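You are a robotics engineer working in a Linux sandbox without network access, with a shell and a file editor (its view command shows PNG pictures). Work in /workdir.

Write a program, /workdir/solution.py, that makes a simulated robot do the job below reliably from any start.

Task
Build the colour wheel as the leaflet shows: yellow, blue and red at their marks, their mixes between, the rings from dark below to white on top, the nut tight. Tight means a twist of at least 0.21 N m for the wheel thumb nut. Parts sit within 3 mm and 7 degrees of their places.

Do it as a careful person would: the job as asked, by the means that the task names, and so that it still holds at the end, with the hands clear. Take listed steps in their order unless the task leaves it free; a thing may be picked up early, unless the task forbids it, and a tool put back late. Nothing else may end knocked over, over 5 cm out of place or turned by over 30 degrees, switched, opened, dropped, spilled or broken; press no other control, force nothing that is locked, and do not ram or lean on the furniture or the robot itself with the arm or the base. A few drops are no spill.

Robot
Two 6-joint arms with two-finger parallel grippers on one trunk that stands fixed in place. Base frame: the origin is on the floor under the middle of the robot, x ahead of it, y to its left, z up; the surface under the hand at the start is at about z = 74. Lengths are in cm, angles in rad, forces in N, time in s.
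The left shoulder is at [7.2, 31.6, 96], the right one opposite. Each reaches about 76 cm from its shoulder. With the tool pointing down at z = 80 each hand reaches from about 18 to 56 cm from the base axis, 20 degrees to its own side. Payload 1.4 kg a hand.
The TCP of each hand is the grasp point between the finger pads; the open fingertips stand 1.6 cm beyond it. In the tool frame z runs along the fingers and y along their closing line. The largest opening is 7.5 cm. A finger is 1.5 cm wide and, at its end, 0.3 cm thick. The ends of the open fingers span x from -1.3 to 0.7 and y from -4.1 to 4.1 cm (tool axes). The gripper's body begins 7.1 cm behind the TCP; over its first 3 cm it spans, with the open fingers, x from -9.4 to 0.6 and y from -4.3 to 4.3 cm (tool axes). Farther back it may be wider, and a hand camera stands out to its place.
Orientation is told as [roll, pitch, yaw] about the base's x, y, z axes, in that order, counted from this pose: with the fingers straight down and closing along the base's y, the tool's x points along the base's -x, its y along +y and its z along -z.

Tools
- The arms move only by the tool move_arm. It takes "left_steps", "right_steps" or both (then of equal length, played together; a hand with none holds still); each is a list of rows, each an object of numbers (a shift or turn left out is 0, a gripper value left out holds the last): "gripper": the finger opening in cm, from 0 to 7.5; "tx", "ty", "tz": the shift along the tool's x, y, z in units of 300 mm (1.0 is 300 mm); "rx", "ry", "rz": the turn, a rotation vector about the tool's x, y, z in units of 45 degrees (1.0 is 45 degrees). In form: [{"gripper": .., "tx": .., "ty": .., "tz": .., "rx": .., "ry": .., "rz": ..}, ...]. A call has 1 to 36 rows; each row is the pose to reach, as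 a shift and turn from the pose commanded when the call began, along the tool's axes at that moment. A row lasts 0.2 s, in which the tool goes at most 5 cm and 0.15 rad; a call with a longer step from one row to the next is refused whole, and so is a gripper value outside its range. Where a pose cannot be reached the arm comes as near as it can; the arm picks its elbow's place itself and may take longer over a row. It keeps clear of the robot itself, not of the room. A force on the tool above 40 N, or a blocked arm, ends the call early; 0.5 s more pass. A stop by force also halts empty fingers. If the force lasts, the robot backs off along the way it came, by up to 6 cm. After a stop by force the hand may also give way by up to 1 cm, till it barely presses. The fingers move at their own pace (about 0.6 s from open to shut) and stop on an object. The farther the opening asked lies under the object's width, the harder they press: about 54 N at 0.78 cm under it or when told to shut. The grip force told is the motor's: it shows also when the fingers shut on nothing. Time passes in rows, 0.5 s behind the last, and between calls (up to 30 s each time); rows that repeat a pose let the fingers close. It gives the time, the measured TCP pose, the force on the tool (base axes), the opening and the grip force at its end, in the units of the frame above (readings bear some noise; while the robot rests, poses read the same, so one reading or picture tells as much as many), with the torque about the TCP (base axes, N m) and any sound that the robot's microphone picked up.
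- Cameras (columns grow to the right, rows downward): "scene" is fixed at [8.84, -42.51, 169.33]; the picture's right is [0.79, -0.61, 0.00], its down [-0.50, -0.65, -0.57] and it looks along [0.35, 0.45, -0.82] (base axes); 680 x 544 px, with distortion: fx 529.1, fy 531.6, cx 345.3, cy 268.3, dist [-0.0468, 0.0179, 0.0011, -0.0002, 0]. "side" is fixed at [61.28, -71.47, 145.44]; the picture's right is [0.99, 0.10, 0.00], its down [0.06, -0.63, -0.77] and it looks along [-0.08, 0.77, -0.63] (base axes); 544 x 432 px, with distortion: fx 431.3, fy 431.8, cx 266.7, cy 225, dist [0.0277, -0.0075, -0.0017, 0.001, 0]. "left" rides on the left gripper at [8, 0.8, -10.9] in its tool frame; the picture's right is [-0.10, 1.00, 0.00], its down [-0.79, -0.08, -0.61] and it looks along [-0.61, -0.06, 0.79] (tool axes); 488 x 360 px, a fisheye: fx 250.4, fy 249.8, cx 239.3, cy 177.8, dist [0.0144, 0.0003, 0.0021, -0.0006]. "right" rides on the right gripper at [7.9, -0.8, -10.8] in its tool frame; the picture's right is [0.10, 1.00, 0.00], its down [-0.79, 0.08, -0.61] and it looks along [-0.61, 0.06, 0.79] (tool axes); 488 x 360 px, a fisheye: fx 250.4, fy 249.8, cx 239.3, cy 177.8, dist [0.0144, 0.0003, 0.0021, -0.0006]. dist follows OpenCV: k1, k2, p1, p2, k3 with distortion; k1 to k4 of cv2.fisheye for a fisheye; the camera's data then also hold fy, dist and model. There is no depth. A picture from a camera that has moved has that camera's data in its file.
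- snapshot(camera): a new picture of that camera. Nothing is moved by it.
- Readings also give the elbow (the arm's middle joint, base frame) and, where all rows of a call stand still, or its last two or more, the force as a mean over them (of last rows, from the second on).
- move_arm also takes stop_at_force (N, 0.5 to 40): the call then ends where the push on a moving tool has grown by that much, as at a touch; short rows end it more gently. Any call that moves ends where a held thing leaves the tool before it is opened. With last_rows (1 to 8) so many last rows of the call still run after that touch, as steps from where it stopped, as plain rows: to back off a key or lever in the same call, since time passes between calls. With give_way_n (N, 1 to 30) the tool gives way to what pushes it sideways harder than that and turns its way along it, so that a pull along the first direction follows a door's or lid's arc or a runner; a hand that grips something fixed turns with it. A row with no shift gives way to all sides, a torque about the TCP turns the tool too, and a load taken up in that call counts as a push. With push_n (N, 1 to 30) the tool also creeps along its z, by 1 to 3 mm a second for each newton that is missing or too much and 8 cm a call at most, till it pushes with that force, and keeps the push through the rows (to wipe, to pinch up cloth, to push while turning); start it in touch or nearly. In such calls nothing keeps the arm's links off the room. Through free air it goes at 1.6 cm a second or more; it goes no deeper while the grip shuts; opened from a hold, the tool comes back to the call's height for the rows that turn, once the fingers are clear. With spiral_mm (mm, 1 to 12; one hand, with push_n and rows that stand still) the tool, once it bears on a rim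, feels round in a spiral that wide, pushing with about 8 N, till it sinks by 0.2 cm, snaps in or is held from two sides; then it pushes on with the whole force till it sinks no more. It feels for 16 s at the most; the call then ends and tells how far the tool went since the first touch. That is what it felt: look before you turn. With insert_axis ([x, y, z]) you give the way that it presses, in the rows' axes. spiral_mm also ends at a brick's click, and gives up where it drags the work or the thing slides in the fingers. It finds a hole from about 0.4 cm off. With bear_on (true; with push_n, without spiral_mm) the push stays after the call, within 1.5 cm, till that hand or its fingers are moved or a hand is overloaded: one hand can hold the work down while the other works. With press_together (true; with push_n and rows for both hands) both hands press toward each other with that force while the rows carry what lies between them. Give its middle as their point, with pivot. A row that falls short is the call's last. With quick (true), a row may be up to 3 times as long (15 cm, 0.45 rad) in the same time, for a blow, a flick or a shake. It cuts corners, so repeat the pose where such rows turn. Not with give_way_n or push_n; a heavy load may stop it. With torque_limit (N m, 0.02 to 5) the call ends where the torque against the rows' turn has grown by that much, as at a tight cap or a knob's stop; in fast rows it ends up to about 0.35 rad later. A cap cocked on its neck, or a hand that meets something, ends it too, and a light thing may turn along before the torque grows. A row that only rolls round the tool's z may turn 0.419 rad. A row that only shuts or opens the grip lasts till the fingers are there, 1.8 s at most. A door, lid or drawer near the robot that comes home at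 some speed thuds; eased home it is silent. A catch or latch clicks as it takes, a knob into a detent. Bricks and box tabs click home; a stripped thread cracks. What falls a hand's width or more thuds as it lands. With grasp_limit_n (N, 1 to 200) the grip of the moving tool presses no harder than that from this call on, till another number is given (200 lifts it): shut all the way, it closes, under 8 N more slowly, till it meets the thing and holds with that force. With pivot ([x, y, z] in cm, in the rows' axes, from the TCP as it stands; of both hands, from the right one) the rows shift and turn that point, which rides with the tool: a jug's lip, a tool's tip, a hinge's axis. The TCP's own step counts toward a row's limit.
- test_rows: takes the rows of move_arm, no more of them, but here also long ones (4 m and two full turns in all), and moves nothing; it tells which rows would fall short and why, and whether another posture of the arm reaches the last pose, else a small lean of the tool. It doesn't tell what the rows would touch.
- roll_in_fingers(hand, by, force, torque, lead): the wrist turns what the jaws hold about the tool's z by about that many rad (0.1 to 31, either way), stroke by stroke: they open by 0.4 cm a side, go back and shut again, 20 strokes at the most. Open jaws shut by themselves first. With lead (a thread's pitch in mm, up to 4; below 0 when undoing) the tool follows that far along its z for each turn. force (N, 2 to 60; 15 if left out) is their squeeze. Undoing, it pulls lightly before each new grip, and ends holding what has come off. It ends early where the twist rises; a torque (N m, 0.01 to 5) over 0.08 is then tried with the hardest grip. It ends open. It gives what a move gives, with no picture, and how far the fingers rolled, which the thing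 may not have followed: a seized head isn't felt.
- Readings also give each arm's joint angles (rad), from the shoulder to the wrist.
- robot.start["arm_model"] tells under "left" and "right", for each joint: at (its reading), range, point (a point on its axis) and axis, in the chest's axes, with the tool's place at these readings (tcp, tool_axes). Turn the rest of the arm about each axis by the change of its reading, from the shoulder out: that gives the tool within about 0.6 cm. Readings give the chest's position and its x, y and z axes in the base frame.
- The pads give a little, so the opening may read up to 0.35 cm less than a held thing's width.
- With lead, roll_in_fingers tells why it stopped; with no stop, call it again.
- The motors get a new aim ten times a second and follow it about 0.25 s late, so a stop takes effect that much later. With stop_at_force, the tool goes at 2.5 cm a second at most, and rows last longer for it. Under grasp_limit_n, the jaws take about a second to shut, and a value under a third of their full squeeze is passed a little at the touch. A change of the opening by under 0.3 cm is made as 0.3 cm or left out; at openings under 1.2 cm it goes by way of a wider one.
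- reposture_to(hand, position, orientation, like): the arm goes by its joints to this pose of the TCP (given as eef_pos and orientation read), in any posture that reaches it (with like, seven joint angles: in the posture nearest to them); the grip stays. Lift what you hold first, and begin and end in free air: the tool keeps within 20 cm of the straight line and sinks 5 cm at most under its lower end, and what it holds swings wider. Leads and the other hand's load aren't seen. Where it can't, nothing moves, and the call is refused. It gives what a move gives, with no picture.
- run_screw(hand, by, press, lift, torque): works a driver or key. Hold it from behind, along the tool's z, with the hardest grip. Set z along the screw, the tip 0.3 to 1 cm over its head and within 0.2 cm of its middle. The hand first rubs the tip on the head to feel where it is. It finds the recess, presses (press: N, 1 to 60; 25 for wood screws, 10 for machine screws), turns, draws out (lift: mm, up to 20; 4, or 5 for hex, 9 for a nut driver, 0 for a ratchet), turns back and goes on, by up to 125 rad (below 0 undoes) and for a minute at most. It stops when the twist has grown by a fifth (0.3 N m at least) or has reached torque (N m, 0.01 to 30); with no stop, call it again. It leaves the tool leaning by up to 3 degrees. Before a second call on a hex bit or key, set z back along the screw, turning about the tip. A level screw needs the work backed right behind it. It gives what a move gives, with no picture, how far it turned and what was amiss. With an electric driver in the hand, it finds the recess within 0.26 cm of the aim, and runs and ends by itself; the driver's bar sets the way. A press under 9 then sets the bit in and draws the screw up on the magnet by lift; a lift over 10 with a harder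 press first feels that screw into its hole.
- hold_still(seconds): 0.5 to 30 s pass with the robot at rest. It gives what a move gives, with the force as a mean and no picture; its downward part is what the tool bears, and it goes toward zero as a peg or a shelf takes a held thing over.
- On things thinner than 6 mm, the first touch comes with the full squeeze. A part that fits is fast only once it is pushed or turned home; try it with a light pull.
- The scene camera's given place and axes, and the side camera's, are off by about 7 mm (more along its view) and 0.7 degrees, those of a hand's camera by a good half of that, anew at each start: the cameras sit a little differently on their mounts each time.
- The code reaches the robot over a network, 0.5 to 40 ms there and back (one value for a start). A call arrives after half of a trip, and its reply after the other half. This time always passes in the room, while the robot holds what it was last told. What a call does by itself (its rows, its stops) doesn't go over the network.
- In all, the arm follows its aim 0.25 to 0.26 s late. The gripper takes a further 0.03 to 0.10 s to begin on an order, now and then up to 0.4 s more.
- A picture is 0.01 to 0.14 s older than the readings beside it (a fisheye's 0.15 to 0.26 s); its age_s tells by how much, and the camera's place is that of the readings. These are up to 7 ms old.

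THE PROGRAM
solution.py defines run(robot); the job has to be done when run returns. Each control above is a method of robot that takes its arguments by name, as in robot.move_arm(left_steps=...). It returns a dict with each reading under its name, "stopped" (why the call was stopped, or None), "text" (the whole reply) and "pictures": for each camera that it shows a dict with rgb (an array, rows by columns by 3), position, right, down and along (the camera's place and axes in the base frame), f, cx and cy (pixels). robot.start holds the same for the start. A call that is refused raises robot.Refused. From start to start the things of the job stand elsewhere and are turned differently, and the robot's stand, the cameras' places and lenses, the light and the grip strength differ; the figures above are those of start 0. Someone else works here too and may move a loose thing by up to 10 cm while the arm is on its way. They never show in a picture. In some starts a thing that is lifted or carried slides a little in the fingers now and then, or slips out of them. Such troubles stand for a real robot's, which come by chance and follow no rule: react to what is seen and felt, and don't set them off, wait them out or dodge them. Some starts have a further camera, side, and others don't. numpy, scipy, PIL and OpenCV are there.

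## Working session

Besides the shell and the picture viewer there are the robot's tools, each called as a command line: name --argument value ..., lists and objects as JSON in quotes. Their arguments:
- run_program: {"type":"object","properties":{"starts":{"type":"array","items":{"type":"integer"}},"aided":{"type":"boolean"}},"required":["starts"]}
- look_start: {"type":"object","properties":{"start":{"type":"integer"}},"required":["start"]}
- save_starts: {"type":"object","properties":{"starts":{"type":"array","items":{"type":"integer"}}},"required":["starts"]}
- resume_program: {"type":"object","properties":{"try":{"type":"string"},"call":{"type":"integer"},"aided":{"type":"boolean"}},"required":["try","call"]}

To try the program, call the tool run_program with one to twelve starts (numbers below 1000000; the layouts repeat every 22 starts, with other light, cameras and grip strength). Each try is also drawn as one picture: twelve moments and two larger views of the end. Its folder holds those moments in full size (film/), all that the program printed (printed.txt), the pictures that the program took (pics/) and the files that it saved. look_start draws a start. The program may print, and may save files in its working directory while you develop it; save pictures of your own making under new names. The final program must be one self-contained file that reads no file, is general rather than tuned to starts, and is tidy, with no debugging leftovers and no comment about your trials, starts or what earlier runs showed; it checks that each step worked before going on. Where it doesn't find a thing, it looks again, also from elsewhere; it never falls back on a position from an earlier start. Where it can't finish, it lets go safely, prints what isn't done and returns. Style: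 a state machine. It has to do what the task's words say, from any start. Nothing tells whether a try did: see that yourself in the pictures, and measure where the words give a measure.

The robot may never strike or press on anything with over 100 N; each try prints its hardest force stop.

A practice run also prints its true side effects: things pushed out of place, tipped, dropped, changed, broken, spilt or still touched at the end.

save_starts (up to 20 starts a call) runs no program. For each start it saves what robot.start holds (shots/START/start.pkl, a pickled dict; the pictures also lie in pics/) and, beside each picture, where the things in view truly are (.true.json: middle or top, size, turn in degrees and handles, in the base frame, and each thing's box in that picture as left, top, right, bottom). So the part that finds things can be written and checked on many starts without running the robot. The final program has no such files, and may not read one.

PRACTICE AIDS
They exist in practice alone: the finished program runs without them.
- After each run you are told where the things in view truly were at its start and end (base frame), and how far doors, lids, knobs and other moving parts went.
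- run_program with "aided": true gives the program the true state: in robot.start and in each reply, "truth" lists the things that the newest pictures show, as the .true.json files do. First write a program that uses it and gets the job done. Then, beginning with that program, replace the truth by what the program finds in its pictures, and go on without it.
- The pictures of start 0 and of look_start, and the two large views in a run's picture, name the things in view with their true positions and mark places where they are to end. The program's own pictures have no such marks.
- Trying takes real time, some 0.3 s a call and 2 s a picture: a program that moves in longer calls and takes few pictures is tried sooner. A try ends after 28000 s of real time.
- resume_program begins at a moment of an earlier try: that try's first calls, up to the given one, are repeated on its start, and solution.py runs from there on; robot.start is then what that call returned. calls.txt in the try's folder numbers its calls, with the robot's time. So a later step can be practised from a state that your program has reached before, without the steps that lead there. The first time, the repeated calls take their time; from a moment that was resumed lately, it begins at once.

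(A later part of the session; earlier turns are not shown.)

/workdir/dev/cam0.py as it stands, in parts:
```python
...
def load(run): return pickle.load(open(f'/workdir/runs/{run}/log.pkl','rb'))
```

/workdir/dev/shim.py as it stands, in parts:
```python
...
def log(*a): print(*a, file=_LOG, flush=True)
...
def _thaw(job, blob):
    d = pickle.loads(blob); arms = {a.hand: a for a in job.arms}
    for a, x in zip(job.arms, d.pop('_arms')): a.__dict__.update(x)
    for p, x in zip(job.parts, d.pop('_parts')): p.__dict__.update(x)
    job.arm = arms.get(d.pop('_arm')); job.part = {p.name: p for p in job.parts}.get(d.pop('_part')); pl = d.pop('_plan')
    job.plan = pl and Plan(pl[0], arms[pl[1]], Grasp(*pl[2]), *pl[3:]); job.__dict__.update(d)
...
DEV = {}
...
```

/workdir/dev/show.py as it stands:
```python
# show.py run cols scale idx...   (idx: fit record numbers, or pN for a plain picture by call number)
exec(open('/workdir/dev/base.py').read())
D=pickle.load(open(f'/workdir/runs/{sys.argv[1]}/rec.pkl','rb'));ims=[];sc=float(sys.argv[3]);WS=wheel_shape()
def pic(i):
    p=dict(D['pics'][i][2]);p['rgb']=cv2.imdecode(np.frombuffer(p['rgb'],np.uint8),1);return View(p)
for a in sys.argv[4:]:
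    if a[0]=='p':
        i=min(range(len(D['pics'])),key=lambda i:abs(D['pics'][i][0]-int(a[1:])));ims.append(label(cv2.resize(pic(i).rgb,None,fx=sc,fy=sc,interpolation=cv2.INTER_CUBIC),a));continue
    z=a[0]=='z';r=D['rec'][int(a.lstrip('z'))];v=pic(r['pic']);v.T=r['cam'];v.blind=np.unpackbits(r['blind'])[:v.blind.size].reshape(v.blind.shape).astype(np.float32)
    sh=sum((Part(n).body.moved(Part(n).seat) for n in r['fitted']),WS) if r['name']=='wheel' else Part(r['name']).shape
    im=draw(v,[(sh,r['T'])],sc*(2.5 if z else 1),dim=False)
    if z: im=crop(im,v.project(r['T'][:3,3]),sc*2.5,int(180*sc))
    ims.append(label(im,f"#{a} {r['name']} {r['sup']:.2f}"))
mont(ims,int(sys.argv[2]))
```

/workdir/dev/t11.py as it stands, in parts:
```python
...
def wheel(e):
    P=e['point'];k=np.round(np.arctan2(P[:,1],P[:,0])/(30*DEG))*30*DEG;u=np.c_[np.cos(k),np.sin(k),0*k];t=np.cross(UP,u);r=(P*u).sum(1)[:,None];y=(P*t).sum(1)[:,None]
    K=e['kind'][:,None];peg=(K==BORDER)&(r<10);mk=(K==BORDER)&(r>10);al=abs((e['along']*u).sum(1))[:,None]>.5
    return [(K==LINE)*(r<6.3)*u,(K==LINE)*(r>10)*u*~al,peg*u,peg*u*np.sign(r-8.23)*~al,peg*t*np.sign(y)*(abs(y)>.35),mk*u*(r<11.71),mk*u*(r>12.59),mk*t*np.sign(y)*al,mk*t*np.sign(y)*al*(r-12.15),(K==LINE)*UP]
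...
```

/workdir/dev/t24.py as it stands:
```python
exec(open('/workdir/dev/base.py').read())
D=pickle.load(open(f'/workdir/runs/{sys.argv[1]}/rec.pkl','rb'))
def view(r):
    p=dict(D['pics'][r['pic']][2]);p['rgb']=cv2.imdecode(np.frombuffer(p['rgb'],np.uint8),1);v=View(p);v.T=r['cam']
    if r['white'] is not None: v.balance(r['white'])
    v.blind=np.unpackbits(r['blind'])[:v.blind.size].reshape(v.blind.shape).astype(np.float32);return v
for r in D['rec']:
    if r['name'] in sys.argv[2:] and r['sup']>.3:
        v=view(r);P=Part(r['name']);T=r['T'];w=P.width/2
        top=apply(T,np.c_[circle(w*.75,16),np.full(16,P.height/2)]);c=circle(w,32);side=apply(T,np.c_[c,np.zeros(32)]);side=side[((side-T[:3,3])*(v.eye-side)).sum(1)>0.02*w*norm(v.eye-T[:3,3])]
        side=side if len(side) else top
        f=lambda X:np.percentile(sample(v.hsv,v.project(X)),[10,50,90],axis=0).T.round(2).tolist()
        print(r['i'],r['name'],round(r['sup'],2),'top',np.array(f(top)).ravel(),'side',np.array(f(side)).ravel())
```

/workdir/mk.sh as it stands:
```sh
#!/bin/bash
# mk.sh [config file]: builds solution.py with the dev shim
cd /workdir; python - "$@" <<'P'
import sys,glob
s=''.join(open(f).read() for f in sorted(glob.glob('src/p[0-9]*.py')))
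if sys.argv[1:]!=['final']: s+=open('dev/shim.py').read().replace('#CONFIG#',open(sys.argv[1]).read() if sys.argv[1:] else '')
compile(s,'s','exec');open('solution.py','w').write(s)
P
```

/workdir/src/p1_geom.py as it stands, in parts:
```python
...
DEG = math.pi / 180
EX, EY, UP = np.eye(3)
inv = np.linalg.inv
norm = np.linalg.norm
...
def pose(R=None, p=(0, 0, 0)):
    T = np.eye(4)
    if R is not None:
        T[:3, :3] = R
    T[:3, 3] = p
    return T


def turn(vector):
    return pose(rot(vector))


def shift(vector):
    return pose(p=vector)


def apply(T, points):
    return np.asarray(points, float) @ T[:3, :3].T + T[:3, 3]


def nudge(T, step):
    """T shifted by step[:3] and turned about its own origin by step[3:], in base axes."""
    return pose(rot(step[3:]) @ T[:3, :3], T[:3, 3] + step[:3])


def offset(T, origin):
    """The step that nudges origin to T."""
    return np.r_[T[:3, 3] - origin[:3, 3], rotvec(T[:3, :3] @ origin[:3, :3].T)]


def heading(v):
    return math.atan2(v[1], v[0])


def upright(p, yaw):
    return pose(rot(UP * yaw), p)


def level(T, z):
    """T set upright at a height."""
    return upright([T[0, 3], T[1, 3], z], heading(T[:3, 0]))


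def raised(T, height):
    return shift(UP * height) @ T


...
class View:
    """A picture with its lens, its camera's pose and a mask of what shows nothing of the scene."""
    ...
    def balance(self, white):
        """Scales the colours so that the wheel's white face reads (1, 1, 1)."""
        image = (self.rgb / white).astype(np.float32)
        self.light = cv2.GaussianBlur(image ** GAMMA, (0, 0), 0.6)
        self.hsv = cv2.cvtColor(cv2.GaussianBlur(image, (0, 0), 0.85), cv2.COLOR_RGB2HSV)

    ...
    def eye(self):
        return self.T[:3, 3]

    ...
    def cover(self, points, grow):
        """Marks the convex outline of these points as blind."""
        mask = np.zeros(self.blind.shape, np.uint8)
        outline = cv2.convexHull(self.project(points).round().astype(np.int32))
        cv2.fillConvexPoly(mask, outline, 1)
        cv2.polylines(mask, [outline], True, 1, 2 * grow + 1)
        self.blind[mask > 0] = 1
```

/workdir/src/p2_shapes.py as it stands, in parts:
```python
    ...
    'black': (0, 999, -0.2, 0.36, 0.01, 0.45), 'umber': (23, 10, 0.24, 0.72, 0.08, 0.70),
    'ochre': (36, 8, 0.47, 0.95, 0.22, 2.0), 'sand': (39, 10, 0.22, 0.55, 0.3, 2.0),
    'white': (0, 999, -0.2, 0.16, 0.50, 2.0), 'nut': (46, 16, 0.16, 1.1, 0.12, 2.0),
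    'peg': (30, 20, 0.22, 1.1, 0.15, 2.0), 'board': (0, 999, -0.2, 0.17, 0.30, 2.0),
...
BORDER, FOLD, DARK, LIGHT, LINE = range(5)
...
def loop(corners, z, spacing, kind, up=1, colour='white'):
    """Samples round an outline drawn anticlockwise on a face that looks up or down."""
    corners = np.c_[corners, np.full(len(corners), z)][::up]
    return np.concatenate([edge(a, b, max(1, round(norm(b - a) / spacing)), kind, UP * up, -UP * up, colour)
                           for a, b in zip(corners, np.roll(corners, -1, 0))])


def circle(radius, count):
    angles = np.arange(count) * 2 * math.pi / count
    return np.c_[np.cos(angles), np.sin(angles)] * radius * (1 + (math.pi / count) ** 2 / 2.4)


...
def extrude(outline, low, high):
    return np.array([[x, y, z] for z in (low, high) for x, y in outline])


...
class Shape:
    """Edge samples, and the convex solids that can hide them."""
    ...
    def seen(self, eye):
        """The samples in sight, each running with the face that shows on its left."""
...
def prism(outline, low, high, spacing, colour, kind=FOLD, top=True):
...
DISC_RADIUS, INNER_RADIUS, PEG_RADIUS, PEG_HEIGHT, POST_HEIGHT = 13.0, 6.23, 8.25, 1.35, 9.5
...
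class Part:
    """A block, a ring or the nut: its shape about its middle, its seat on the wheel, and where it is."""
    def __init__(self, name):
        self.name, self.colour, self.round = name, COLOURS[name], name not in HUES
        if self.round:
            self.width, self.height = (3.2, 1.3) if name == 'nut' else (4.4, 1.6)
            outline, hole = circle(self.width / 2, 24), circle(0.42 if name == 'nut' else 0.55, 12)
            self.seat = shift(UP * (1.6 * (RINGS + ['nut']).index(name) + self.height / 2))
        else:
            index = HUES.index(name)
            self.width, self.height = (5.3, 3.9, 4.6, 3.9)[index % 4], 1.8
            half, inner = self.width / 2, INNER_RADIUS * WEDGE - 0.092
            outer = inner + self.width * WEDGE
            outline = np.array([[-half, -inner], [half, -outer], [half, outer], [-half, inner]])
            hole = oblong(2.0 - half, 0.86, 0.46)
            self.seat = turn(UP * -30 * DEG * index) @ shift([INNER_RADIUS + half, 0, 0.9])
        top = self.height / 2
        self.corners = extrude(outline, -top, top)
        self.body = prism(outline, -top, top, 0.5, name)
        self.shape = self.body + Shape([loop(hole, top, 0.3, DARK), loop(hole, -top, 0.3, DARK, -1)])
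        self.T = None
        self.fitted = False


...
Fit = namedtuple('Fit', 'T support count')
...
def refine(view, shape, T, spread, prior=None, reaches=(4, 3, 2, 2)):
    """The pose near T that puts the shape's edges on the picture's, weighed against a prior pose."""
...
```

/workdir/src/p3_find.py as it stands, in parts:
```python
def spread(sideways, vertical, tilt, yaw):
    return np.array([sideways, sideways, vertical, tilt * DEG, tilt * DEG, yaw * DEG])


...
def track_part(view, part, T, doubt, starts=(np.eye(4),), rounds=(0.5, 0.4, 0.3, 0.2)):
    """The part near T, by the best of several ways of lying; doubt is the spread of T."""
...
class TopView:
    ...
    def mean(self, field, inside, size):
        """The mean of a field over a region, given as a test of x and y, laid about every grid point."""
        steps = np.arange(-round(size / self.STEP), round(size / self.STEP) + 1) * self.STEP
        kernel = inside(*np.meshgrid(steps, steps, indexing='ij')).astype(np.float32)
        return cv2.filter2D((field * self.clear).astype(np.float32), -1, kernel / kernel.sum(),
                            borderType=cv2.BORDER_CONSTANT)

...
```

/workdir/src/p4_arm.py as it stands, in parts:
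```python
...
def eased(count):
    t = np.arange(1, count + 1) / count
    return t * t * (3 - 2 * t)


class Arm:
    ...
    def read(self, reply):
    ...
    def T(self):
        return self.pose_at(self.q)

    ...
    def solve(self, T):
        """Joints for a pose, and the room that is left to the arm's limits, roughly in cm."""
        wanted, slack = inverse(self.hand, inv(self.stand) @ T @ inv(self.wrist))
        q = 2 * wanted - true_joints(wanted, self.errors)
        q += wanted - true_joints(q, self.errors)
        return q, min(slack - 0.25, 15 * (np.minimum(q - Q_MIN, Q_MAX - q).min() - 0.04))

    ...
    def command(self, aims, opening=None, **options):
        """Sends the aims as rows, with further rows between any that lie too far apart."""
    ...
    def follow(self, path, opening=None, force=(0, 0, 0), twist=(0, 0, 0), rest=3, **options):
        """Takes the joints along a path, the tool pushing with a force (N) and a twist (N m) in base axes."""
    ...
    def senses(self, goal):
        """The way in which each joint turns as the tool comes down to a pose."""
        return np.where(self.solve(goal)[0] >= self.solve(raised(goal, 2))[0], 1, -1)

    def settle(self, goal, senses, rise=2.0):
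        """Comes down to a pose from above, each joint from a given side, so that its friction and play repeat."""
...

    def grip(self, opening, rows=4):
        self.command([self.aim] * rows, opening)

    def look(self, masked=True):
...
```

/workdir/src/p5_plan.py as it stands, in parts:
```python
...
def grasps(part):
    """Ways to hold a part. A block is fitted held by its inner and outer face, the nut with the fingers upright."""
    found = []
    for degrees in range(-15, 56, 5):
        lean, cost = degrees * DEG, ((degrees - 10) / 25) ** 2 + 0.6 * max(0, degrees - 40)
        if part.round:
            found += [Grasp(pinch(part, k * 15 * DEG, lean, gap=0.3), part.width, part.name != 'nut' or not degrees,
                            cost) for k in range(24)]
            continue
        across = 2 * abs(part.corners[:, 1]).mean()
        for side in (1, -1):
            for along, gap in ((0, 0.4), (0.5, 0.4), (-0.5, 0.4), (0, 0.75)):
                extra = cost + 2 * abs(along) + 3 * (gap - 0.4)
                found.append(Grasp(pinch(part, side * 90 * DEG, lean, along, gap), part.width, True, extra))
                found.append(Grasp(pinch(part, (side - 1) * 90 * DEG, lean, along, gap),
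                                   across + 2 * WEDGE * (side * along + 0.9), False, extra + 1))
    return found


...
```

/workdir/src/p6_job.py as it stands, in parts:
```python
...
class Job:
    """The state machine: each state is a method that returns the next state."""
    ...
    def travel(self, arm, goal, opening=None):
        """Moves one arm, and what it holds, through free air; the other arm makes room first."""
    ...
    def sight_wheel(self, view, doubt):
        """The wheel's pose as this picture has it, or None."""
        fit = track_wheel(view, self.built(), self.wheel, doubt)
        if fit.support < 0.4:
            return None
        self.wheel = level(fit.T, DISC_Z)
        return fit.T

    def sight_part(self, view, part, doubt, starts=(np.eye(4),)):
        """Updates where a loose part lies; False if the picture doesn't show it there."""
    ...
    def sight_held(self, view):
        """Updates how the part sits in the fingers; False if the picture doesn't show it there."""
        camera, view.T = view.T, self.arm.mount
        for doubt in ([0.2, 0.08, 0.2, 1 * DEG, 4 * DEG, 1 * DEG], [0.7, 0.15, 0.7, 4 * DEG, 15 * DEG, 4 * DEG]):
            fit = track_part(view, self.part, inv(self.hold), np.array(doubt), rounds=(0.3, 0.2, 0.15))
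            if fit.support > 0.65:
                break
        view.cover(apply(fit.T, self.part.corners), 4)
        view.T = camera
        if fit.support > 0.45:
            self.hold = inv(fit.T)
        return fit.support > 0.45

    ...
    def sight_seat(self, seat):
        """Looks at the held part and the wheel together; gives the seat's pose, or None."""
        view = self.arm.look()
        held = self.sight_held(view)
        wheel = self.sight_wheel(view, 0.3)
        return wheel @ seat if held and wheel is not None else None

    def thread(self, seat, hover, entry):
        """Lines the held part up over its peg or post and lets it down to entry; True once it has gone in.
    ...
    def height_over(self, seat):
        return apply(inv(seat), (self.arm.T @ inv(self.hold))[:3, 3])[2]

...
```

```bash
cd /workdir; cut -c1-250 runs/012_start1/log.txt; sed -i 's/>0.2\*w\*norm/>0.02*w*norm/; s/^        f=lambda X:/        side=side if len(side) else top\n        f=lambda X:/' dev/t24.py; python dev/t24.py 011_start1 white sand | awk 'NR%2==1' | cut -c1-170
```

```text
  c470 l n15 at [43.78  3.31 86.91] miss [-0.   -0.03 -0.1   0.23  0.25  0.07] op7.48
   #0 wheel 0.67/310 [-0.2  -0.    0.07 -0.04  0.08  0.08]
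  c472 l n10 at [43.58  3.45 81.12] miss [-0.01  0.11  0.04  0.27  0.29  0.24] op7.48
  c473 grip (0,) op4.24 51.4
  c474 l n18 at [43.7  -6.19 81.54] miss [0.11 2.47 0.46 4.13 2.01 2.7 ] F [ 0. -7.  3.] op4.26
  REPLY move_arm stopped in row 8 (left hand): the arm was blocked; the commanded pose is now the measured one ['stops so far: 1', 'stopped in row 8 (left hand): the arm was blocked; the commanded pose is now the measured one']
  c475 l n6 at [43.58 -6.17 81.41] miss [-0.01  2.49  0.33  4.08  2.36  2.93] F [ -0.29 -13.18   3.  ] op4.26
S recover white c475 t1264 
S finish white c475 t1264 
END {'calls': 475, 'pics': 1, 't': 1264.0, 'last': 0, 'states': 2}
25 sand 0.89 top [38.14 38.83 40.84  0.28  0.31  0.36  0.81  0.92  0.98] side [36.79 37.2  39.74  0.22  0.32  0.37  0.49  0.56  0.62]
28 sand 0.88 top [38.08 38.5  41.15  0.28  0.31  0.36  0.91  1.04  1.11] side [35.85 37.19 39.    0.23  0.33  0.36  0.57  0.6   0.75]
30 sand 0.96 top [35.64 35.99 36.73  0.46  0.47  0.48  0.37  0.46  0.53] side [33.57 33.78 34.45  0.43  0.53  0.54  0.57  0.67  0.7 ]
33 sand 0.91 top [35.01 35.86 36.22  0.47  0.48  0.52  0.31  0.49  0.6 ] side [31.39 34.09 38.35  0.43  0.51  0.56  0.61  0.67  0.77]
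37 white 0.76 top [18.44 25.85 29.38  0.04  0.05  0.09  0.83  0.96  1.02] side [21.11 27.96 35.29  0.04  0.08  0.15  0.48  0.59  0.66]
39 white 0.69 top [29.7  33.08 34.48  0.11  0.16  0.18  0.4   0.46  0.59] side [28.9  32.31 36.39  0.06  0.09  0.2   0.58  0.68  0.72]
41 white 0.58 top [30.04 32.38 34.28  0.14  0.16  0.25  0.37  0.55  0.68] side [23.35 29.47 31.01  0.14  0.19  0.29  0.69  0.8   0.88]
45 white 0.59 top [25.51 29.78 31.36  0.07  0.1   0.12  0.83  0.84  0.86] side [24.77 29.6  33.94  0.14  0.18  0.28  0.68  0.75  0.85]
47 white 0.61 top [26.99 30.03 31.75  0.07  0.1   0.12  0.86  0.88  0.9 ] side [24.07 29.16 32.03  0.13  0.19  0.29  0.72  0.8   0.9 ]
49 white 0.62 top [27.02 30.58 31.93  0.07  0.1   0.12  0.77  0.79  0.8 ] side [21.79 29.21 31.91  0.14  0.18  0.28  0.65  0.72  0.81]
51 white 0.6 top [25.65 29.84 31.49  0.07  0.11  0.12  0.77  0.78  0.79] side [24.72 30.05 31.35  0.15  0.2   0.29  0.63  0.7   0.79]
53 white 0.58 top [30.94 33.39 35.01  0.14  0.16  0.25  0.37  0.55  0.68] side [19.88 29.18 50.82  0.13  0.2   0.26  0.69  0.79  0.88]
```

```bash
cd /workdir; python - <<'P'
s=open('src/p2_shapes.py').read()
s=s.replace("'white': (0, 999, -0.2, 0.16, 0.50, 2.0)","'white': (0, 999, -0.2, 0.25, 0.30, 2.0)")
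s=s.replace("'sand': (39, 10, 0.22, 0.55, 0.3, 2.0)","'sand': (39, 10, 0.20, 0.60, 0.25, 2.0)")
open('src/p2_shapes.py','w').write(s)
s=open('src/p5_plan.py').read()
s=s.replace("""part.width, part.name != 'nut' or not degrees,
                            cost) for k in range(24)]""","""part.width,
                            part.name != 'nut' or 10 <= degrees <= 25, cost) for k in range(24)]""")
open('src/p5_plan.py','w').write(s)
s=open('src/p6_job.py').read()
s=s.replace("""        for doubt in ([0.2, 0.08, 0.2, 1 * DEG, 4 * DEG, 1 * DEG], [0.7, 0.15, 0.7, 4 * DEG, 15 * DEG, 4 * DEG]):
            fit = track_part(view, self.part, inv(self.hold), np.array(doubt), rounds=(0.3, 0.2, 0.15))
            if fit.support > 0.65:
                break
""","""        fit = Fit(inv(self.hold), 0.0, 0)
        for doubt in ([0.2, 0.08, 0.2, 1 * DEG, 4 * DEG, 1 * DEG], [0.7, 0.15, 0.7, 4 * DEG, 15 * DEG, 4 * DEG]):
            if fit.support < 0.65:
                fit = max(fit, track_part(view, self.part, inv(self.hold), np.array(doubt), rounds=(0.3, 0.2, 0.15)),
                          key=lambda fit: fit.support)
""")
open('src/p6_job.py','w').write(s)
P
cat > dev/c4.py <<'P'
def _nut(s):
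    arm,part=s.arm,s.part
    top=shift(UP*(POST_HEIGHT+part.height/2))
    yaw0=heading(s.wheel[:3,3]-arm.shoulder)-heading((s.wheel@s.hold)[:3,2])
    log('room',[round(arm.solve(s.wheel@top@turn(UP*(yaw0+a*DEG))@s.hold)[1],1) for a in range(-120,121,20)])
    seat=top@turn(UP*(yaw0+50*DEG));hover=.7
    aimed=s.wheel@raised(seat,hover)@s.hold
    s.travel(arm,raised(aimed,1.5));senses=arm.senses(aimed)
    for _ in range(4):
        arm.settle(aimed,senses,1.5);seen=s.sight_seat(seat)
        miss=offset(seen@shift(UP*hover)@s.hold,arm.T);aimed=nudge(aimed,miss)
        if norm(miss[:2])<.12 and norm(miss[3:])<1.5*DEG: break
    arm.settle(raised(aimed,-1.2),senses,1.5);s.height_over(seen)
    arm.follow([arm.q]*2,force=-4*UP);s.height_over(seen)
    s.sight_seat(seat)
    s.seen=seen
    return s.tighten
def _tighten(s):
    arm=s.arm;seen=s.seen
    for k in range(DEV['strokes']):
        N=arm.T@inv(s.hold);hold=s.hold
        N=level(N,N[2,3]);N[:2,3]=seen[:2,3]
        path=[arm.solve(N@turn(UP*-100*DEG*a)@hold)[0] for a in eased(22)]
        arm.follow(path,force=-3*UP);s.height_over(seen);log('   trail',(arm.aim-arm.q)*1000,arm.reply[arm.hand+'_torque'],arm.reply[arm.hand+'_ft_force'])
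        s.sight_seat(seen if 0 else inv(s.wheel)@seen)
        s.hold=hold
        N=arm.T@inv(hold);N=level(N,N[2,3]);N[:2,3]=seen[:2,3]
        arm.follow([arm.q]);arm.grip(4.6)
        s.part.T=N;s.sight_part(arm.look(),s.part,spread(.3,.3,5,1));log('   NUT',offset(inv(seen)@s.part.T,np.eye(4))/_U)
        if k==DEV['strokes']-1: break
        N[2,3]=s.part.T[2,3]
        arm.follow([arm.solve(N@turn(UP*100*DEG*a)@hold)[0] for a in eased(22)]);s.height_over(seen)
        arm.grip(0)
    return s.finish
def _setup(job):
    job.parts=[p for p in job.parts if p.name not in('vermilion','magenta')]
    for p in job.parts: p.fitted|=p.name=='white'
Job.fit_nut=_nut;Job.tighten=_tighten
DEV.update(resume=('011_start1',469),state='choose',setup=_setup,max_states=16,strokes=4)
P
./mk.sh dev/c4.py
```

```text
(no output)
```

resume_program --try "011_start1" --call 469

```text
start 1: the program ran to its end; ended at 1309 s after 21 calls; force stops 0; side effects: none; picture: runs/013_start1/film.png
truly, at the start (base frame, cm): wheel base middle [54.0, 1.0, 80.8], turned -90.0 degrees; yellow colour block middle [53.5, 29.6, 76.1], turned -130.0 degrees; lime colour block middle [45.1, -30.2, 76.1], turned 57.0 degrees; green colour block middle [38.3, 18.7, 75.8], turned 171.0 degrees; teal colour block middle [52.9, -19.0, 76.1], turned -99.0 degrees; blue colour block middle [48.6, 43.6, 76.1], turned 93.0 degrees; indigo colour block middle [39.6, -44.8, 74.9], turned 72.0 degrees; violet colour block middle [66.6, 21.7, 76.1], turned -47.0 degrees; magenta colour block middle [69.7, -42.9, 75.9], turned -124.0 degrees; red colour block middle [38.7, -17.2, 75.8], turned -164.0 degrees; vermilion colour block middle [67.5, 32.5, 76.1], turned -86.0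 degrees; orange colour block middle [60.7, -25.9, 76.1], turned -94.0 degrees; amber colour block middle [36.9, 30.0, 75.5], turned -47.0 degrees; black tone ring middle [62.0, -19.0, 76.0], turned -90.0 degrees; umber tone ring middle [53.0, 21.0, 76.0], turned -90.0 degrees; ochre tone ring middle [51.9, -45.3, 74.8], turned 55.0 degrees
truly, at the end (base frame, cm): wheel base middle [45.6, 1.3, 80.8], turned -75.0 degrees; yellow colour block middle [54.1, 3.6, 77.9], turned -75.0 degrees; lime colour block middle [53.4, -0.9, 77.9], turned -106.0 degrees; green colour block middle [51.5, -4.8, 77.9], turned -136.0 degrees; teal colour block middle [47.7, -6.6, 77.9], turned -166.0 degrees; blue colour block middle [43.2, -7.3, 77.9], turned 165.0 degrees; indigo colour block middle [39.8, -4.5, 77.9], turned 135.0 degrees; violet colour block middle [37.3, -1.0, 77.9], turned 104.0 degrees; magenta colour block middle [69.5, -43.1, 75.8], turned -122.0 degrees; red colour block middle [39.3, 7.5, 77.9], turned 44.0 degrees; vermilion colour block middle [67.1, 32.4, 76.1], turned -86.0 degrees; orange colour block middle [47.8, 9.5, 77.9], turned -15.0 degrees; amber colour block middle [51.3, 7.0, 77.9], turned -45.0 degrees; black tone ring middle [45.5, 1.2, 77.8], turned -61.0 degrees; umber tone ring middle [45.6, 1.2, 79.4], turned -121.0 degrees; ochre tone ring middle [45.6, 1.3, 81.0], turned 159.0 degrees
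```

```bash
cd /workdir; cut -c1-200 runs/013_start1/log.txt | grep -v "wheel 0"
```

```text
S choose white c469 t0 
S inspect nut c469 t0 
  c470 l n27 at [ 22.85  50.99 100.1 ] miss [-0.15 -0.01  0.1  -0.14  0.   -0.22] op7.48
  c471 r n18 at [ 51.19 -26.25  88.05] miss [ 0.09  0.12 -0.19 -0.11 -0.02  0.85] op7.46
   #0 nut 0.11/6 [ 0.53  0.33  0.07 -0.61  1.    0.01]
S survey nut c472 t1259 
  c473 r n18 at [ 22.93 -51.19 100.2 ] miss [-0.07 -0.19  0.2  -0.43 -0.22 -0.93] op7.46
   found {'nut': (0.78, [51.0, -26.0])}
S choose nut c474 t1264 
S inspect nut c474 t1264 
  c475 r n18 at [ 50.84 -26.59  88.1 ] miss [-0.1  -0.09 -0.08  0.12  0.27  0.13] op7.46
   #1 nut 0.87/48 [ 0.23 -0.06 -0.07  3.84  4.28 -2.77]
   #2 nut 0.11/5 [ 0.28 -0.05  0.04  0.68  0.6  -1.45]
S survey nut c476 t1270 
  c477 r n18 at [ 23.07 -50.98 100.13] miss [ 0.07  0.02  0.13 -0.31 -0.09 -0.37] op7.46
   found {'nut': (0.8, [51.0, -26.0])}
S choose nut c478 t1275 
S inspect nut c478 t1275 
  c479 r n18 at [ 50.79 -26.25  88.15] miss [-0.15  0.24 -0.02 -0.    0.08  0.55] op7.46
   #3 nut 0.87/46 [-0.02  0.14  0.    0.44  0.63 -1.82]
   #4 nut 0.10/7 [ 0.53  0.58  0.09  0.41 -2.13  3.99]
S survey nut c480 t1281 
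  c481 r n18 at [ 23.11 -50.99 100.09] miss [ 0.11  0.01  0.09 -0.12 -0.01 -0.37] op7.46
   found {'nut': (0.82, [51.0, -26.0])}
S choose nut c482 t1286 
S inspect nut c482 t1286 
  c483 r n18 at [ 50.68 -26.59  88.07] miss [-0.26 -0.11 -0.12  0.11  0.37  0.11] op7.46
   #5 nut 0.87/46 [-0.11 -0.07  0.08  0.86  1.37  5.93]
   #6 nut 0.18/8 [ 0.57  0.43  0.08  0.54 -3.59 -0.65]
S survey nut c484 t1292 
  c485 r n18 at [ 22.93 -51.18 100.13] miss [-0.07 -0.18  0.13 -0.4  -0.18 -0.84] op7.46
   found {'nut': (0.8, [51.0, -26.0])}
S choose nut c486 t1298 
S inspect nut c486 t1298 
  c487 r n18 at [ 50.98 -26.23  88.09] miss [ 0.04  0.25 -0.09  0.05  0.04  0.33] op7.46
   #7 nut 0.83/49 [ 0.12  0.01  0.09  0.51 -0.36  0.02]
   #8 nut 0.15/8 [ 0.65  0.51  0.11 -2.98 -0.53 -0.02]
S survey nut c488 t1304 
  c489 r n18 at [ 23.12 -51.06 100.06] miss [ 0.12 -0.06  0.06 -0.17 -0.07 -0.99] op7.46
   found {'nut': (0.81, [51.0, -26.0])}
S choose nut c490 t1309 
S inspect nut c490 t1309 
CUT
END {'calls': 490, 'pics': 10, 't': 1309.1, 'states': 17, 'last': 9}
```

```bash
cd /workdir; python - <<'P'
s=open('dev/shim.py').read()
s=s.replace("""    for p, x in zip(job.parts, d.pop('_parts')): p.__dict__.update(x)
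""","""    saved = {x['name']: x for x in d.pop('_parts')}; job.parts = [p for p in job.parts if p.name in saved]
    for p in job.parts: p.__dict__.update(saved[p.name])
""")
open('dev/shim.py','w').write(s)
P
./mk.sh dev/c4.py
```

```text
(no output)
```

resume_program --try "011_start1" --call 469

```text
start 1: the program ran to its end; ended at 1351 s after 41 calls; force stops 0; side effects: none; picture: runs/014_start1/film.png
truly, at the start (base frame, cm): wheel base middle [54.0, 1.0, 80.8], turned -90.0 degrees; yellow colour block middle [53.5, 29.6, 76.1], turned -130.0 degrees; lime colour block middle [45.1, -30.2, 76.1], turned 57.0 degrees; green colour block middle [38.3, 18.7, 75.8], turned 171.0 degrees; teal colour block middle [52.9, -19.0, 76.1], turned -99.0 degrees; blue colour block middle [48.6, 43.6, 76.1], turned 93.0 degrees; indigo colour block middle [39.6, -44.8, 74.9], turned 72.0 degrees; violet colour block middle [66.6, 21.7, 76.1], turned -47.0 degrees; magenta colour block middle [69.7, -42.9, 75.9], turned -124.0 degrees; red colour block middle [38.7, -17.2, 75.8], turned -164.0 degrees; vermilion colour block middle [67.5, 32.5, 76.1], turned -86.0 degrees; orange colour block middle [60.7, -25.9, 76.1], turned -94.0 degrees; amber colour block middle [36.9, 30.0, 75.5], turned -47.0 degrees; black tone ring middle [62.0, -19.0, 76.0], turned -90.0 degrees; umber tone ring middle [53.0, 21.0, 76.0], turned -90.0 degrees; ochre tone ring middle [51.9, -45.3, 74.8], turned 55.0 degrees
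truly, at the end (base frame, cm): wheel base middle [45.6, 1.3, 80.8], turned -75.0 degrees; yellow colour block middle [54.1, 3.6, 77.9], turned -75.0 degrees; lime colour block middle [53.4, -0.9, 77.9], turned -106.0 degrees; green colour block middle [51.5, -4.8, 77.9], turned -136.0 degrees; teal colour block middle [47.7, -6.6, 77.9], turned -166.0 degrees; blue colour block middle [43.2, -7.3, 77.9], turned 165.0 degrees; indigo colour block middle [39.8, -4.5, 77.9], turned 135.0 degrees; violet colour block middle [37.3, -1.0, 77.9], turned 104.0 degrees; magenta colour block middle [69.5, -43.1, 75.8], turned -122.0 degrees; red colour block middle [39.3, 7.5, 77.9], turned 44.0 degrees; vermilion colour block middle [67.1, 32.4, 76.1], turned -86.0 degrees; orange colour block middle [47.8, 9.5, 77.9], turned -15.0 degrees; amber colour block middle [51.3, 7.0, 77.9], turned -45.0 degrees; black tone ring middle [45.5, 1.2, 77.8], turned -61.0 degrees; umber tone ring middle [45.6, 1.2, 79.4], turned -121.0 degrees; ochre tone ring middle [45.6, 1.3, 81.0], turned 159.0 degrees
Not done: nut
```

```bash
cd /workdir; cut -c1-200 runs/014_start1/log.txt | grep -v "wheel 0"
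```

```text
S choose white c469 t0 
S inspect nut c469 t0 
  c470 l n27 at [ 22.8   50.96 100.1 ] miss [-0.2  -0.04  0.1   0.09  0.05 -0.13] op7.48
  c471 r n18 at [ 50.87 -26.14  87.96] miss [-0.24  0.23 -0.28 -0.19  0.56  1.01] op7.46
   #0 nut 0.87/46 [-0.07 -0.09 -0.04  0.84  2.81  3.47]
S decide nut c472 t1259 
S pick nut c472 t1259 right cost0.8 lean25 finalTrue op5.0 stopNone at[ 51.25 -26.45  75.85] tilt0
  c473 r n10 at [ 50.78 -26.49  80.  ] miss [-0.13 -0.01 -0.34  0.08  0.43 -0.21] op4.96
   #1 nut 0.71/40 [ 0.17  0.03  0.08 -0.48  1.24  0.11]
  c475 r n11 at [ 51.2  -26.52  77.5 ] miss [ 0.12 -0.07  0.09  0.15 -0.19 -0.06] op4.96
  c476 grip (0,) op3.08 52.4
  c477 r n6 at [ 50.63 -26.58  79.57] miss [-0.63 -0.07 -0.93 -0.16  1.55 -0.1 ] op3.08
   #2 nut 0.68/28 [-0.14  0.05 -0.12  0.03  0.76 -0.03]
S fit_nut nut c478 t1271 
room [np.float64(-6.4), np.float64(-4.5), np.float64(-0.7), 2.3, 4.2, 5.5, 5.9, 5.6, 4.4, 2.5, np.float64(0.0), np.float64(-4.4), np.float64(-6.3)]
  c479 r n24 at [44.    2.54 90.29] miss [-0.21 -0.19 -0.37 -0.65  0.66 -0.07] op3.08
  c480 r n11 at [44.23  2.61 88.64] miss [ 0.02 -0.12 -0.51 -0.6   0.3   0.03] op3.08
   #3 nut 0.71/25 [ 0.    0.02 -0.   -0.05  0.02  0.  ]
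   MISS [ 0.01 -0.1   0.07  0.51  0.72  0.1 ]
  c482 r n11 at [43.83  2.69 88.5 ] miss [-0.26 -0.01 -0.07 -0.52  0.52  0.18] op3.08
   OVER [ 0.1   0.3  -0.06  0.23 -0.08  0.16]
  c483 r n2 at [43.86  2.66 88.58] miss [ 0.03 -0.03  0.08 -0.02 -0.2  -0.15] F [-0. -0. -4.] op3.08
   OVER [ 0.07  0.26  0.02  0.02 -0.07  0.01]
   #5 nut 0.74/26 [-0.03  0.01  0.03 -0.02 -0.06 -0.02]
   MISS [ 0.1   0.29 -0.03 -0.03 -0.28  0.01]
S tighten nut c484 t1288 
  c485 r n22 at [44.24  2.86 87.9 ] miss [ 0.55 -0.04 -0.68  0.07 -0.51  0.07] F [-0. -0. -3.] op3.08
   OVER [ -0.02  -0.56  -0.68  -0.24  -0.29 -99.89]
   trail [ 15.2   31.39 -12.63  53.1   12.73  29.11] [-0.08, 0.12, 0.09] [-0.9, -2.4, 0.7]
   #7 nut 0.74/27 [-0.03  0.01  0.02  0.02  0.73 -0.04]
   MISS [ -0.07  -0.58  -0.8    0.69   0.25 -99.86]
  c487 r n1 at [44.2   2.88 87.78] miss [-0.04  0.02 -0.12 -0.05  0.11 -0.07] op3.08
  c488 grip (4.6,) op4.58 0.0
   #9 nut 0.69/38 [ 0.13  0.03  0.17  0.74  1.98 -0.02]
   NUT [  0.03  -0.13  -0.51   2.1    1.49 -99.9 ]
  c490 r n22 at [44.14  2.45 88.09] miss [ 0.02 -0.09  0.02  0.19  0.04 -0.22] op4.58
   OVER [-0.09 -0.02 -0.49  0.23 -0.1  -0.11]
  c491 grip (0,) op3.01 52.5
  c492 r n22 at [43.6   3.13 87.98] miss [-0.09  0.23 -0.04 -0.02 -0.16  0.8 ] F [-0. -0. -3.] op3.01
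   OVER [  0.23   0.1   -0.6   -0.07   0.09 -99.1 ]
   trail [ 4.23 44.74 -9.53 31.4  16.01 30.03] [-0.15, 0.11, 0.09] [-2.2, -1.9, 3.3]
   #10 nut 0.69/24 [-0.14 -0.04 -0.06  0.09  2.44 -0.05]
   MISS [ -0.01  -0.08  -0.54   2.27   1.97 -99.18]
  c494 r n1 at [43.58  3.11 87.94] miss [-0.03 -0.02 -0.04 -0.11  0.17 -0.11] op3.01
  c495 grip (4.6,) op4.62 0.2
   #12 nut 0.71/37 [-0.03  0.16  0.13  1.62  1.79 -0.05]
   NUT [  0.16   0.03  -0.47   2.75   0.68 -99.13]
  c497 r n22 at [44.16  2.47 88.13] miss [ 0.03 -0.07  0.02  0.02  0.01 -0.03] op4.62
   OVER [-0.07 -0.03 -0.46  0.19  0.07  0.87]
  c498 grip (0,) op3.09 51.6
  c499 r n22 at [43.62  3.08 88.08] miss [-0.08  0.18 -0.1   0.15 -0.02  0.73] F [-0. -0. -3.] op3.09
   OVER [  0.19   0.09  -0.5    0.17   0.1  -98.4 ]
   trail [  6.29  45.28 -12.45  33.74  19.95  29.78] [-0.18, 0.06, 0.04] [-0.9, -2.0, 2.1]
   #13 nut 0.67/25 [-0.07 -0.05  0.01  0.03  2.01 -0.02]
   MISS [  0.12   0.03  -0.54   2.11   1.6  -98.31]
  c501 r n1 at [43.65  3.06 88.18] miss [ 0.03 -0.03  0.1  -0.04 -0.15 -0.04] op3.09
  c502 grip (4.6,) op4.59 0.0
   #15 nut 0.76/40 [ 0.05  0.09  0.05  0.25  2.03 -0.04]
   NUT [  0.09  -0.05  -0.45   1.71   1.84 -98.43]
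  c504 r n22 at [44.34  2.48 88.16] miss [ 0.2  -0.07  0.03  0.31 -0.3  -0.08] op4.59
   OVER [-0.05 -0.21 -0.42 -0.11 -0.23  1.52]
  c505 grip (0,) op3.08 51.9
  c506 r n22 at [43.73  3.07 88.08] miss [ 0.03  0.18 -0.11 -0.04 -0.44  0.8 ] F [-0. -0. -3.] op3.06
   OVER [  0.18  -0.03  -0.5   -0.29  -0.14 -97.61]
   trail [  5.45  45.6  -15.03  40.3   13.21  32.36] [-0.19, 0.14, 0.06] [-2.7, -2.3, 2.1]
   #16 nut 0.69/25 [-0.   -0.04  0.07 -0.05  2.31  0.03]
   MISS [  0.1   -0.05  -0.61   2.13   1.54 -97.58]
  c508 r n1 at [43.69  3.05 88.03] miss [-0.03 -0.02 -0.04 -0.16  0.23 -0.11] op3.06
  c509 grip (4.6,) op4.56 0.1
   #18 nut 0.72/37 [ 0.02  0.13 -0.02  1.71  1.62 -0.03]
   NUT [  0.13  -0.01  -0.53   2.72   0.43 -97.63]
S finish nut c510 t1351 
END {'calls': 510, 'pics': 13, 't': 1350.8, 'states': 7, 'last': 12, 'ho': 506}
```

```bash
cd /workdir; python dev/show.py 014_start1 4 1.0 z0 z1 z3 z5 z7 z9 z12 z18
```

```text
(no output)
```

View /workdir/v/a.png

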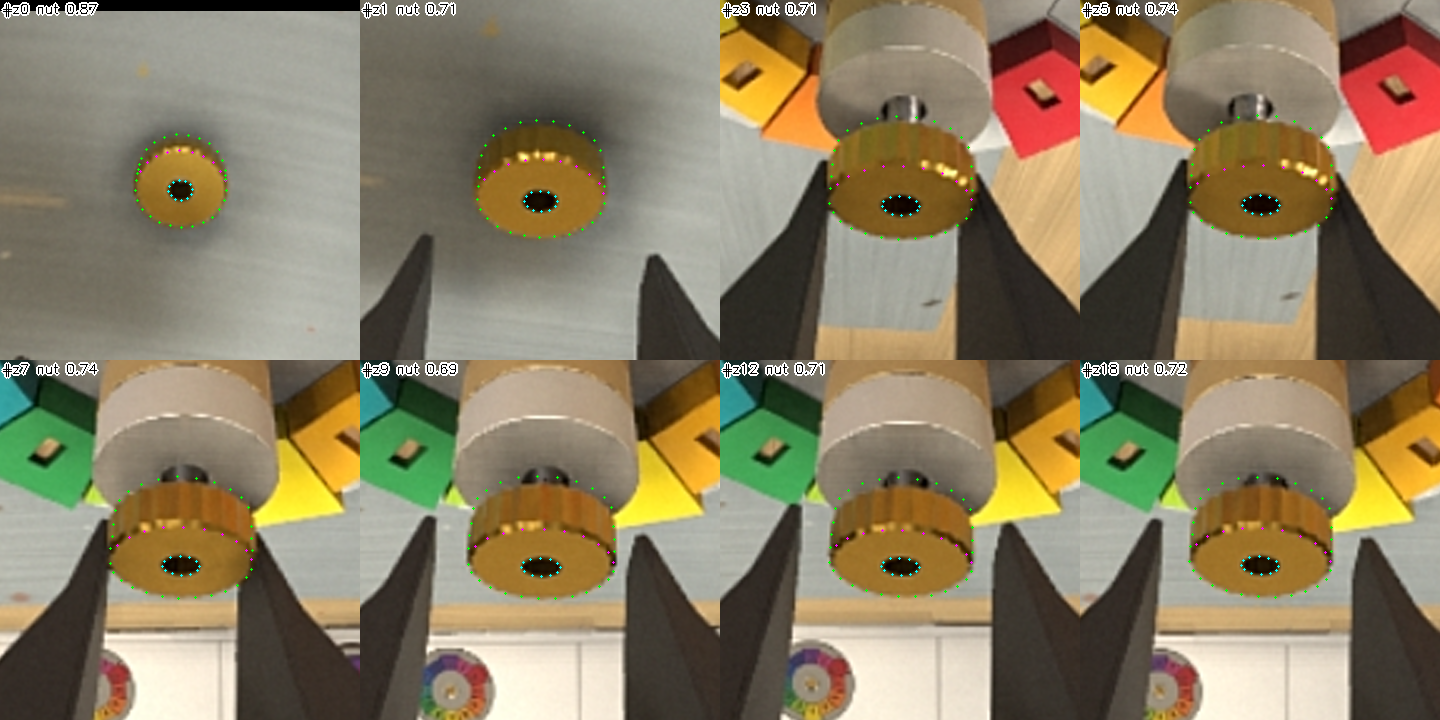

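```bash
cd /workdir; cat > dev/t25.py <<'P'
exec(open('/workdir/dev/base.py').read())
D=pickle.load(open(f'/workdir/runs/{sys.argv[1]}/rec.pkl','rb'))
def view(r):
    p=dict(D['pics'][r['pic']][2]);p['rgb']=cv2.imdecode(np.frombuffer(p['rgb'],np.uint8),1);v=View(p);v.T=r['cam']
    if r['white'] is not None: v.balance(r['white'])
    v.blind=np.unpackbits(r['blind'])[:v.blind.size].reshape(v.blind.shape).astype(np.float32);return v
def nut(w,h,r): return prism(circle(w/2,24),-h/2,h/2,.5,'nut')+Shape([loop(circle(r,12),h/2,.3,DARK)])
R=[r for r in D['rec'] if r['name']=='nut'];V=[view(r) for r in R]
if len(sys.argv)<3:
  for w in (3.1,3.2):
    for h in (.9,1.0,1.1,1.2,1.3):
        print(w,h,[np.mean([refine(v,nut(w,h,q),r['T']@shift(UP*(1.3-h)/2),spread(.3,.3,1,1),reaches=(4,3,2,2,1.5)).support for r,v in zip(R,V)]).round(3) for q in (.36,.40,.44)])
else:
  h=float(sys.argv[2]);Wh=Part('white')
  for r,v in zip(R,V):
    if r['T'][2,3]<80: continue
    f=refine(v,nut(3.2,h,.4),level(r['T'],r['T'][2,3]+(1.3-h)/2),spread(.3,.3,.5,1),reaches=(4,3,2,2,1.5));v.cover(apply(f.T,extrude(circle(1.6,12),-h/2,h/2)),3)
    g=refine(v,Wh.body,level(f.T,84.1),spread(.3,.3,.5,1),reaches=(8,5,3,2,2))
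    print(r['i'],round(f.support,2),round(g.support,2),f.T[:3,3],'gap',(f.T-g.T)[:3,3]-[0,0,.8+h/2])
P
python dev/t25.py 014_start1; python dev/t25.py 014_start1 1.1
```

```text
3.1 0.9 [np.float64(0.573), np.float64(0.663), np.float64(0.72)]
3.1 1.0 [np.float64(0.642), np.float64(0.751), np.float64(0.791)]
3.1 1.1 [np.float64(0.715), np.float64(0.842), np.float64(0.885)]
3.1 1.2 [np.float64(0.707), np.float64(0.779), np.float64(0.84)]
3.1 1.3 [np.float64(0.624), np.float64(0.7), np.float64(0.736)]
3.2 0.9 [np.float64(0.594), np.float64(0.686), np.float64(0.74)]
3.2 1.0 [np.float64(0.701), np.float64(0.789), np.float64(0.825)]
3.2 1.1 [np.float64(0.728), np.float64(0.833), np.float64(0.898)]
3.2 1.2 [np.float64(0.686), np.float64(0.765), np.float64(0.82)]
3.2 1.3 [np.float64(0.616), np.float64(0.686), np.float64(0.738)]
9 0.78 0.77 [44.36  2.88 86.67] gap [ 0.16 -0.11  1.15]
12 0.77 0.78 [44.23  3.   86.7 ] gap [ 0.11 -0.09  1.14]
15 0.83 0.76 [44.32  2.96 86.72] gap [ 0.1  -0.09  1.13]
18 0.82 0.78 [44.31  2.97 86.62] gap [ 0.12 -0.1   1.08]
```

```bash
cd /workdir; cat >> dev/t25.py <<'P'
  print()
  for r,v in zip(R,V):
    v=view(r);f=refine(v,nut(3.16,h,.45),r['T']@shift(UP*.1),spread(.5,.5,3,1),reaches=(4,3,2,2,1.5));v.cover(apply(f.T,extrude(circle(1.6,12),-h/2,h/2)),3)
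    P=[k for k in D['rec'] if k['pic']==r['pic'] and k['name']=='wheel'];cam=P[0]['cam'] if P else r['cam']
    N=cam@inv(v.T)@f.T;v.T=cam
    g=refine(v,Wh.body,upright([44.2,3,84.1],0),spread(.3,.3,.5,1),reaches=(8,5,3,2,2))
    print(r['i'],round(f.support,2),'in cam',(inv(cam)@N)[:3,3],'nut',N[:3,3],N[:2,2]/DEG,'white',round(g.support,2),g.T[:3,3],'wheel',P and (P[0]['T']@shift(UP*7.2))[:3,3])
P
python dev/t25.py 014_start1 1.1 | tail -10
```

```text
3 0.95 in cam [ 0.57 -1.55 13.98] nut [44.17  2.68 87.47] [0.54 0.58] white 0.63 [44.11  3.02 84.24] wheel [44.07  2.91 84.21]
5 0.96 in cam [ 0.56 -1.55 13.95] nut [43.81  2.72 87.43] [ 0.09 -0.2 ] white 0.58 [44.11  3.02 84.21] wheel [44.09  2.91 84.24]
7 0.93 in cam [ 0.56 -1.54 14.01] nut [44.37  2.89 86.73] [ 0.72 -0.11] white 0.82 [44.22  2.96 84.23] wheel [44.13  2.95 84.21]
9 0.86 in cam [ 0.63 -1.47 13.91] nut [44.21  2.93 86.75] [ 1.67 -0.3 ] white 0.78 [44.17  3.   84.19] wheel []
10 0.92 in cam [ 0.5  -1.42 14.42] nut [44.14  3.05 86.74] [1.83 0.  ] white 0.72 [44.12  3.11 84.21] wheel [44.07  3.08 84.16]
12 0.89 in cam [ 0.5  -1.24 14.33] nut [44.12  3.04 86.74] [ 1.85 -0.7 ] white 0.71 [44.13  3.1  84.18] wheel []
13 0.93 in cam [ 0.51 -1.53 14.57] nut [44.23  3.   86.67] [ 1.34 -0.22] white 0.74 [44.16  3.07 84.21] wheel [44.1   3.05 84.16]
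15 0.89 in cam [ 0.49 -1.52 14.53] nut [44.24  2.98 86.75] [ 1.39 -0.08] white 0.81 [44.23  3.04 84.23] wheel []
16 0.93 in cam [ 0.52 -1.61 14.46] nut [44.22  3.02 86.64] [ 1.25 -0.26] white 0.73 [44.19  3.07 84.19] wheel [44.13  3.06 84.14]
18 0.9 in cam [ 0.5  -1.62 14.45] nut [44.21  3.   86.66] [ 1.32 -0.79] white 0.71 [44.19  3.06 84.2 ] wheel []
```

```bash
cd /workdir; python - <<'P'
s=open('src/p2_shapes.py').read()
s=s.replace("(3.2, 1.3) if name == 'nut'","(3.16, 1.1) if name == 'nut'").replace("circle(0.42 if name","circle(0.45 if name")
open('src/p2_shapes.py','w').write(s)
s=open('src/p4_arm.py').read()
s=s.replace("""    def grip(self, opening, rows=4):
        self.command([self.aim] * rows, opening)""","""    def grip(self, opening, squeeze=200):
        self.command([self.aim] * (4 if squeeze == 200 else 8), opening, grasp_limit_n=squeeze)""")
open('src/p4_arm.py','w').write(s)
P
cat > dev/c4.py <<'P'
def _nut(s):
    arm,part=s.arm,s.part
    top=shift(UP*(POST_HEIGHT+part.height/2))
    yaw0=heading(s.wheel[:3,3]-arm.shoulder)-heading((s.wheel@s.hold)[:3,2])
    s.seat0=top@turn(UP*yaw0)
    s.seen=s.thread(s.seat0@turn(UP*55*DEG),.8,-.25)
    if s.seen is False: return s.finish
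    return s.tighten
def _rep(arm): return (arm.aim-arm.q)*1000,arm.reply[arm.hand+'_torque'],arm.reply[arm.hand+'_ft_force'],round(arm.opening,2)
def _tighten(s):
    arm=s.arm;hold=s.hold;W=s.wheel;z=s.height_over(s.seen);last=[]
    def at(a,z): return arm.solve(W@raised(s.seat0,z)@turn(UP*a*DEG)@hold)[0]
    global _LOG
    keep=_LOG
    for k in range(DEV['strokes']):
        _LOG=open(os.devnull,'w')
        arm.follow([at(55-110*a,z) for a in eased(20)],force=-(3 if k<3 else 1)*UP);rep=_rep(arm)
        arm.follow([arm.q]);arm.grip(4.6)
        view=arm.look();N=W@raised(s.seat0,z)@turn(UP*-55*DEG)
        f=track_part(view,s.part,N,spread(.3,.3,2,1));view.cover(apply(f.T,s.part.corners),3);w=s.sight_wheel(view,.3)
        g=refine(view,Part('white').body,w@Part('white').seat,spread(.2,.2,.5,1),reaches=(5,3,2,2));gap=(f.T-g.T)[2,3]-1.35
        _LOG=keep;log(k,f'gap {gap:.2f} sup {f.support:.2f} {g.support:.2f}',(inv(w)@f.T)[:3,3],f'yaw {heading(w[:3,0])/DEG:.1f}',*rep)
        _LOG=open(os.devnull,'w')
        W=pose(W[:3,:3],np.r_[f.T[:2,3],W[2,3]]);z=f.T[2,3]-(W@s.seat0)[2,3];last.append(gap)
        arm.follow([at(-55+110*a,z) for a in eased(20)])
        _LOG=keep
        if len(last)>3 and max(last[-3:])<.1: break
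        _LOG=open(os.devnull,'w');arm.grip(0,10);_LOG=keep
    s.z=z;s.W=W
    return s.check
def _check(s):
    arm=s.arm;hold=s.hold
    def at(a): return arm.solve(s.W@raised(s.seat0,s.z)@turn(UP*a*DEG)@hold)[0]
    arm.grip(0);global _LOG
    keep=_LOG
    for a in list(range(53,25,-2))+list(range(27,70,3)):
        _LOG=open(os.devnull,'w');arm.follow([at(a)]);_LOG=keep
        log(a,round(heading((inv(s.W@s.seat0)@arm.T@inv(hold))[:3,0])/DEG,1),*_rep(arm),[l for l in arm.reply['text'].split('\n') if 'sound' in l or 'crack' in l])
    arm.follow([arm.q]);arm.grip(5);w=s.sight_wheel(arm.look(),.5);log('yaw',heading(w[:3,0])/DEG)
    return s.finish
def _setup(job):
    for p in job.parts: p.fitted|=p.name=='white'
Job.fit_nut=_nut;Job.tighten=_tighten;Job.check=_check
DEV.update(resume=('011_start1',469),state='choose',setup=_setup,max_states=16,strokes=45)
P
./mk.sh dev/c4.py
```

```text
(no output)
```

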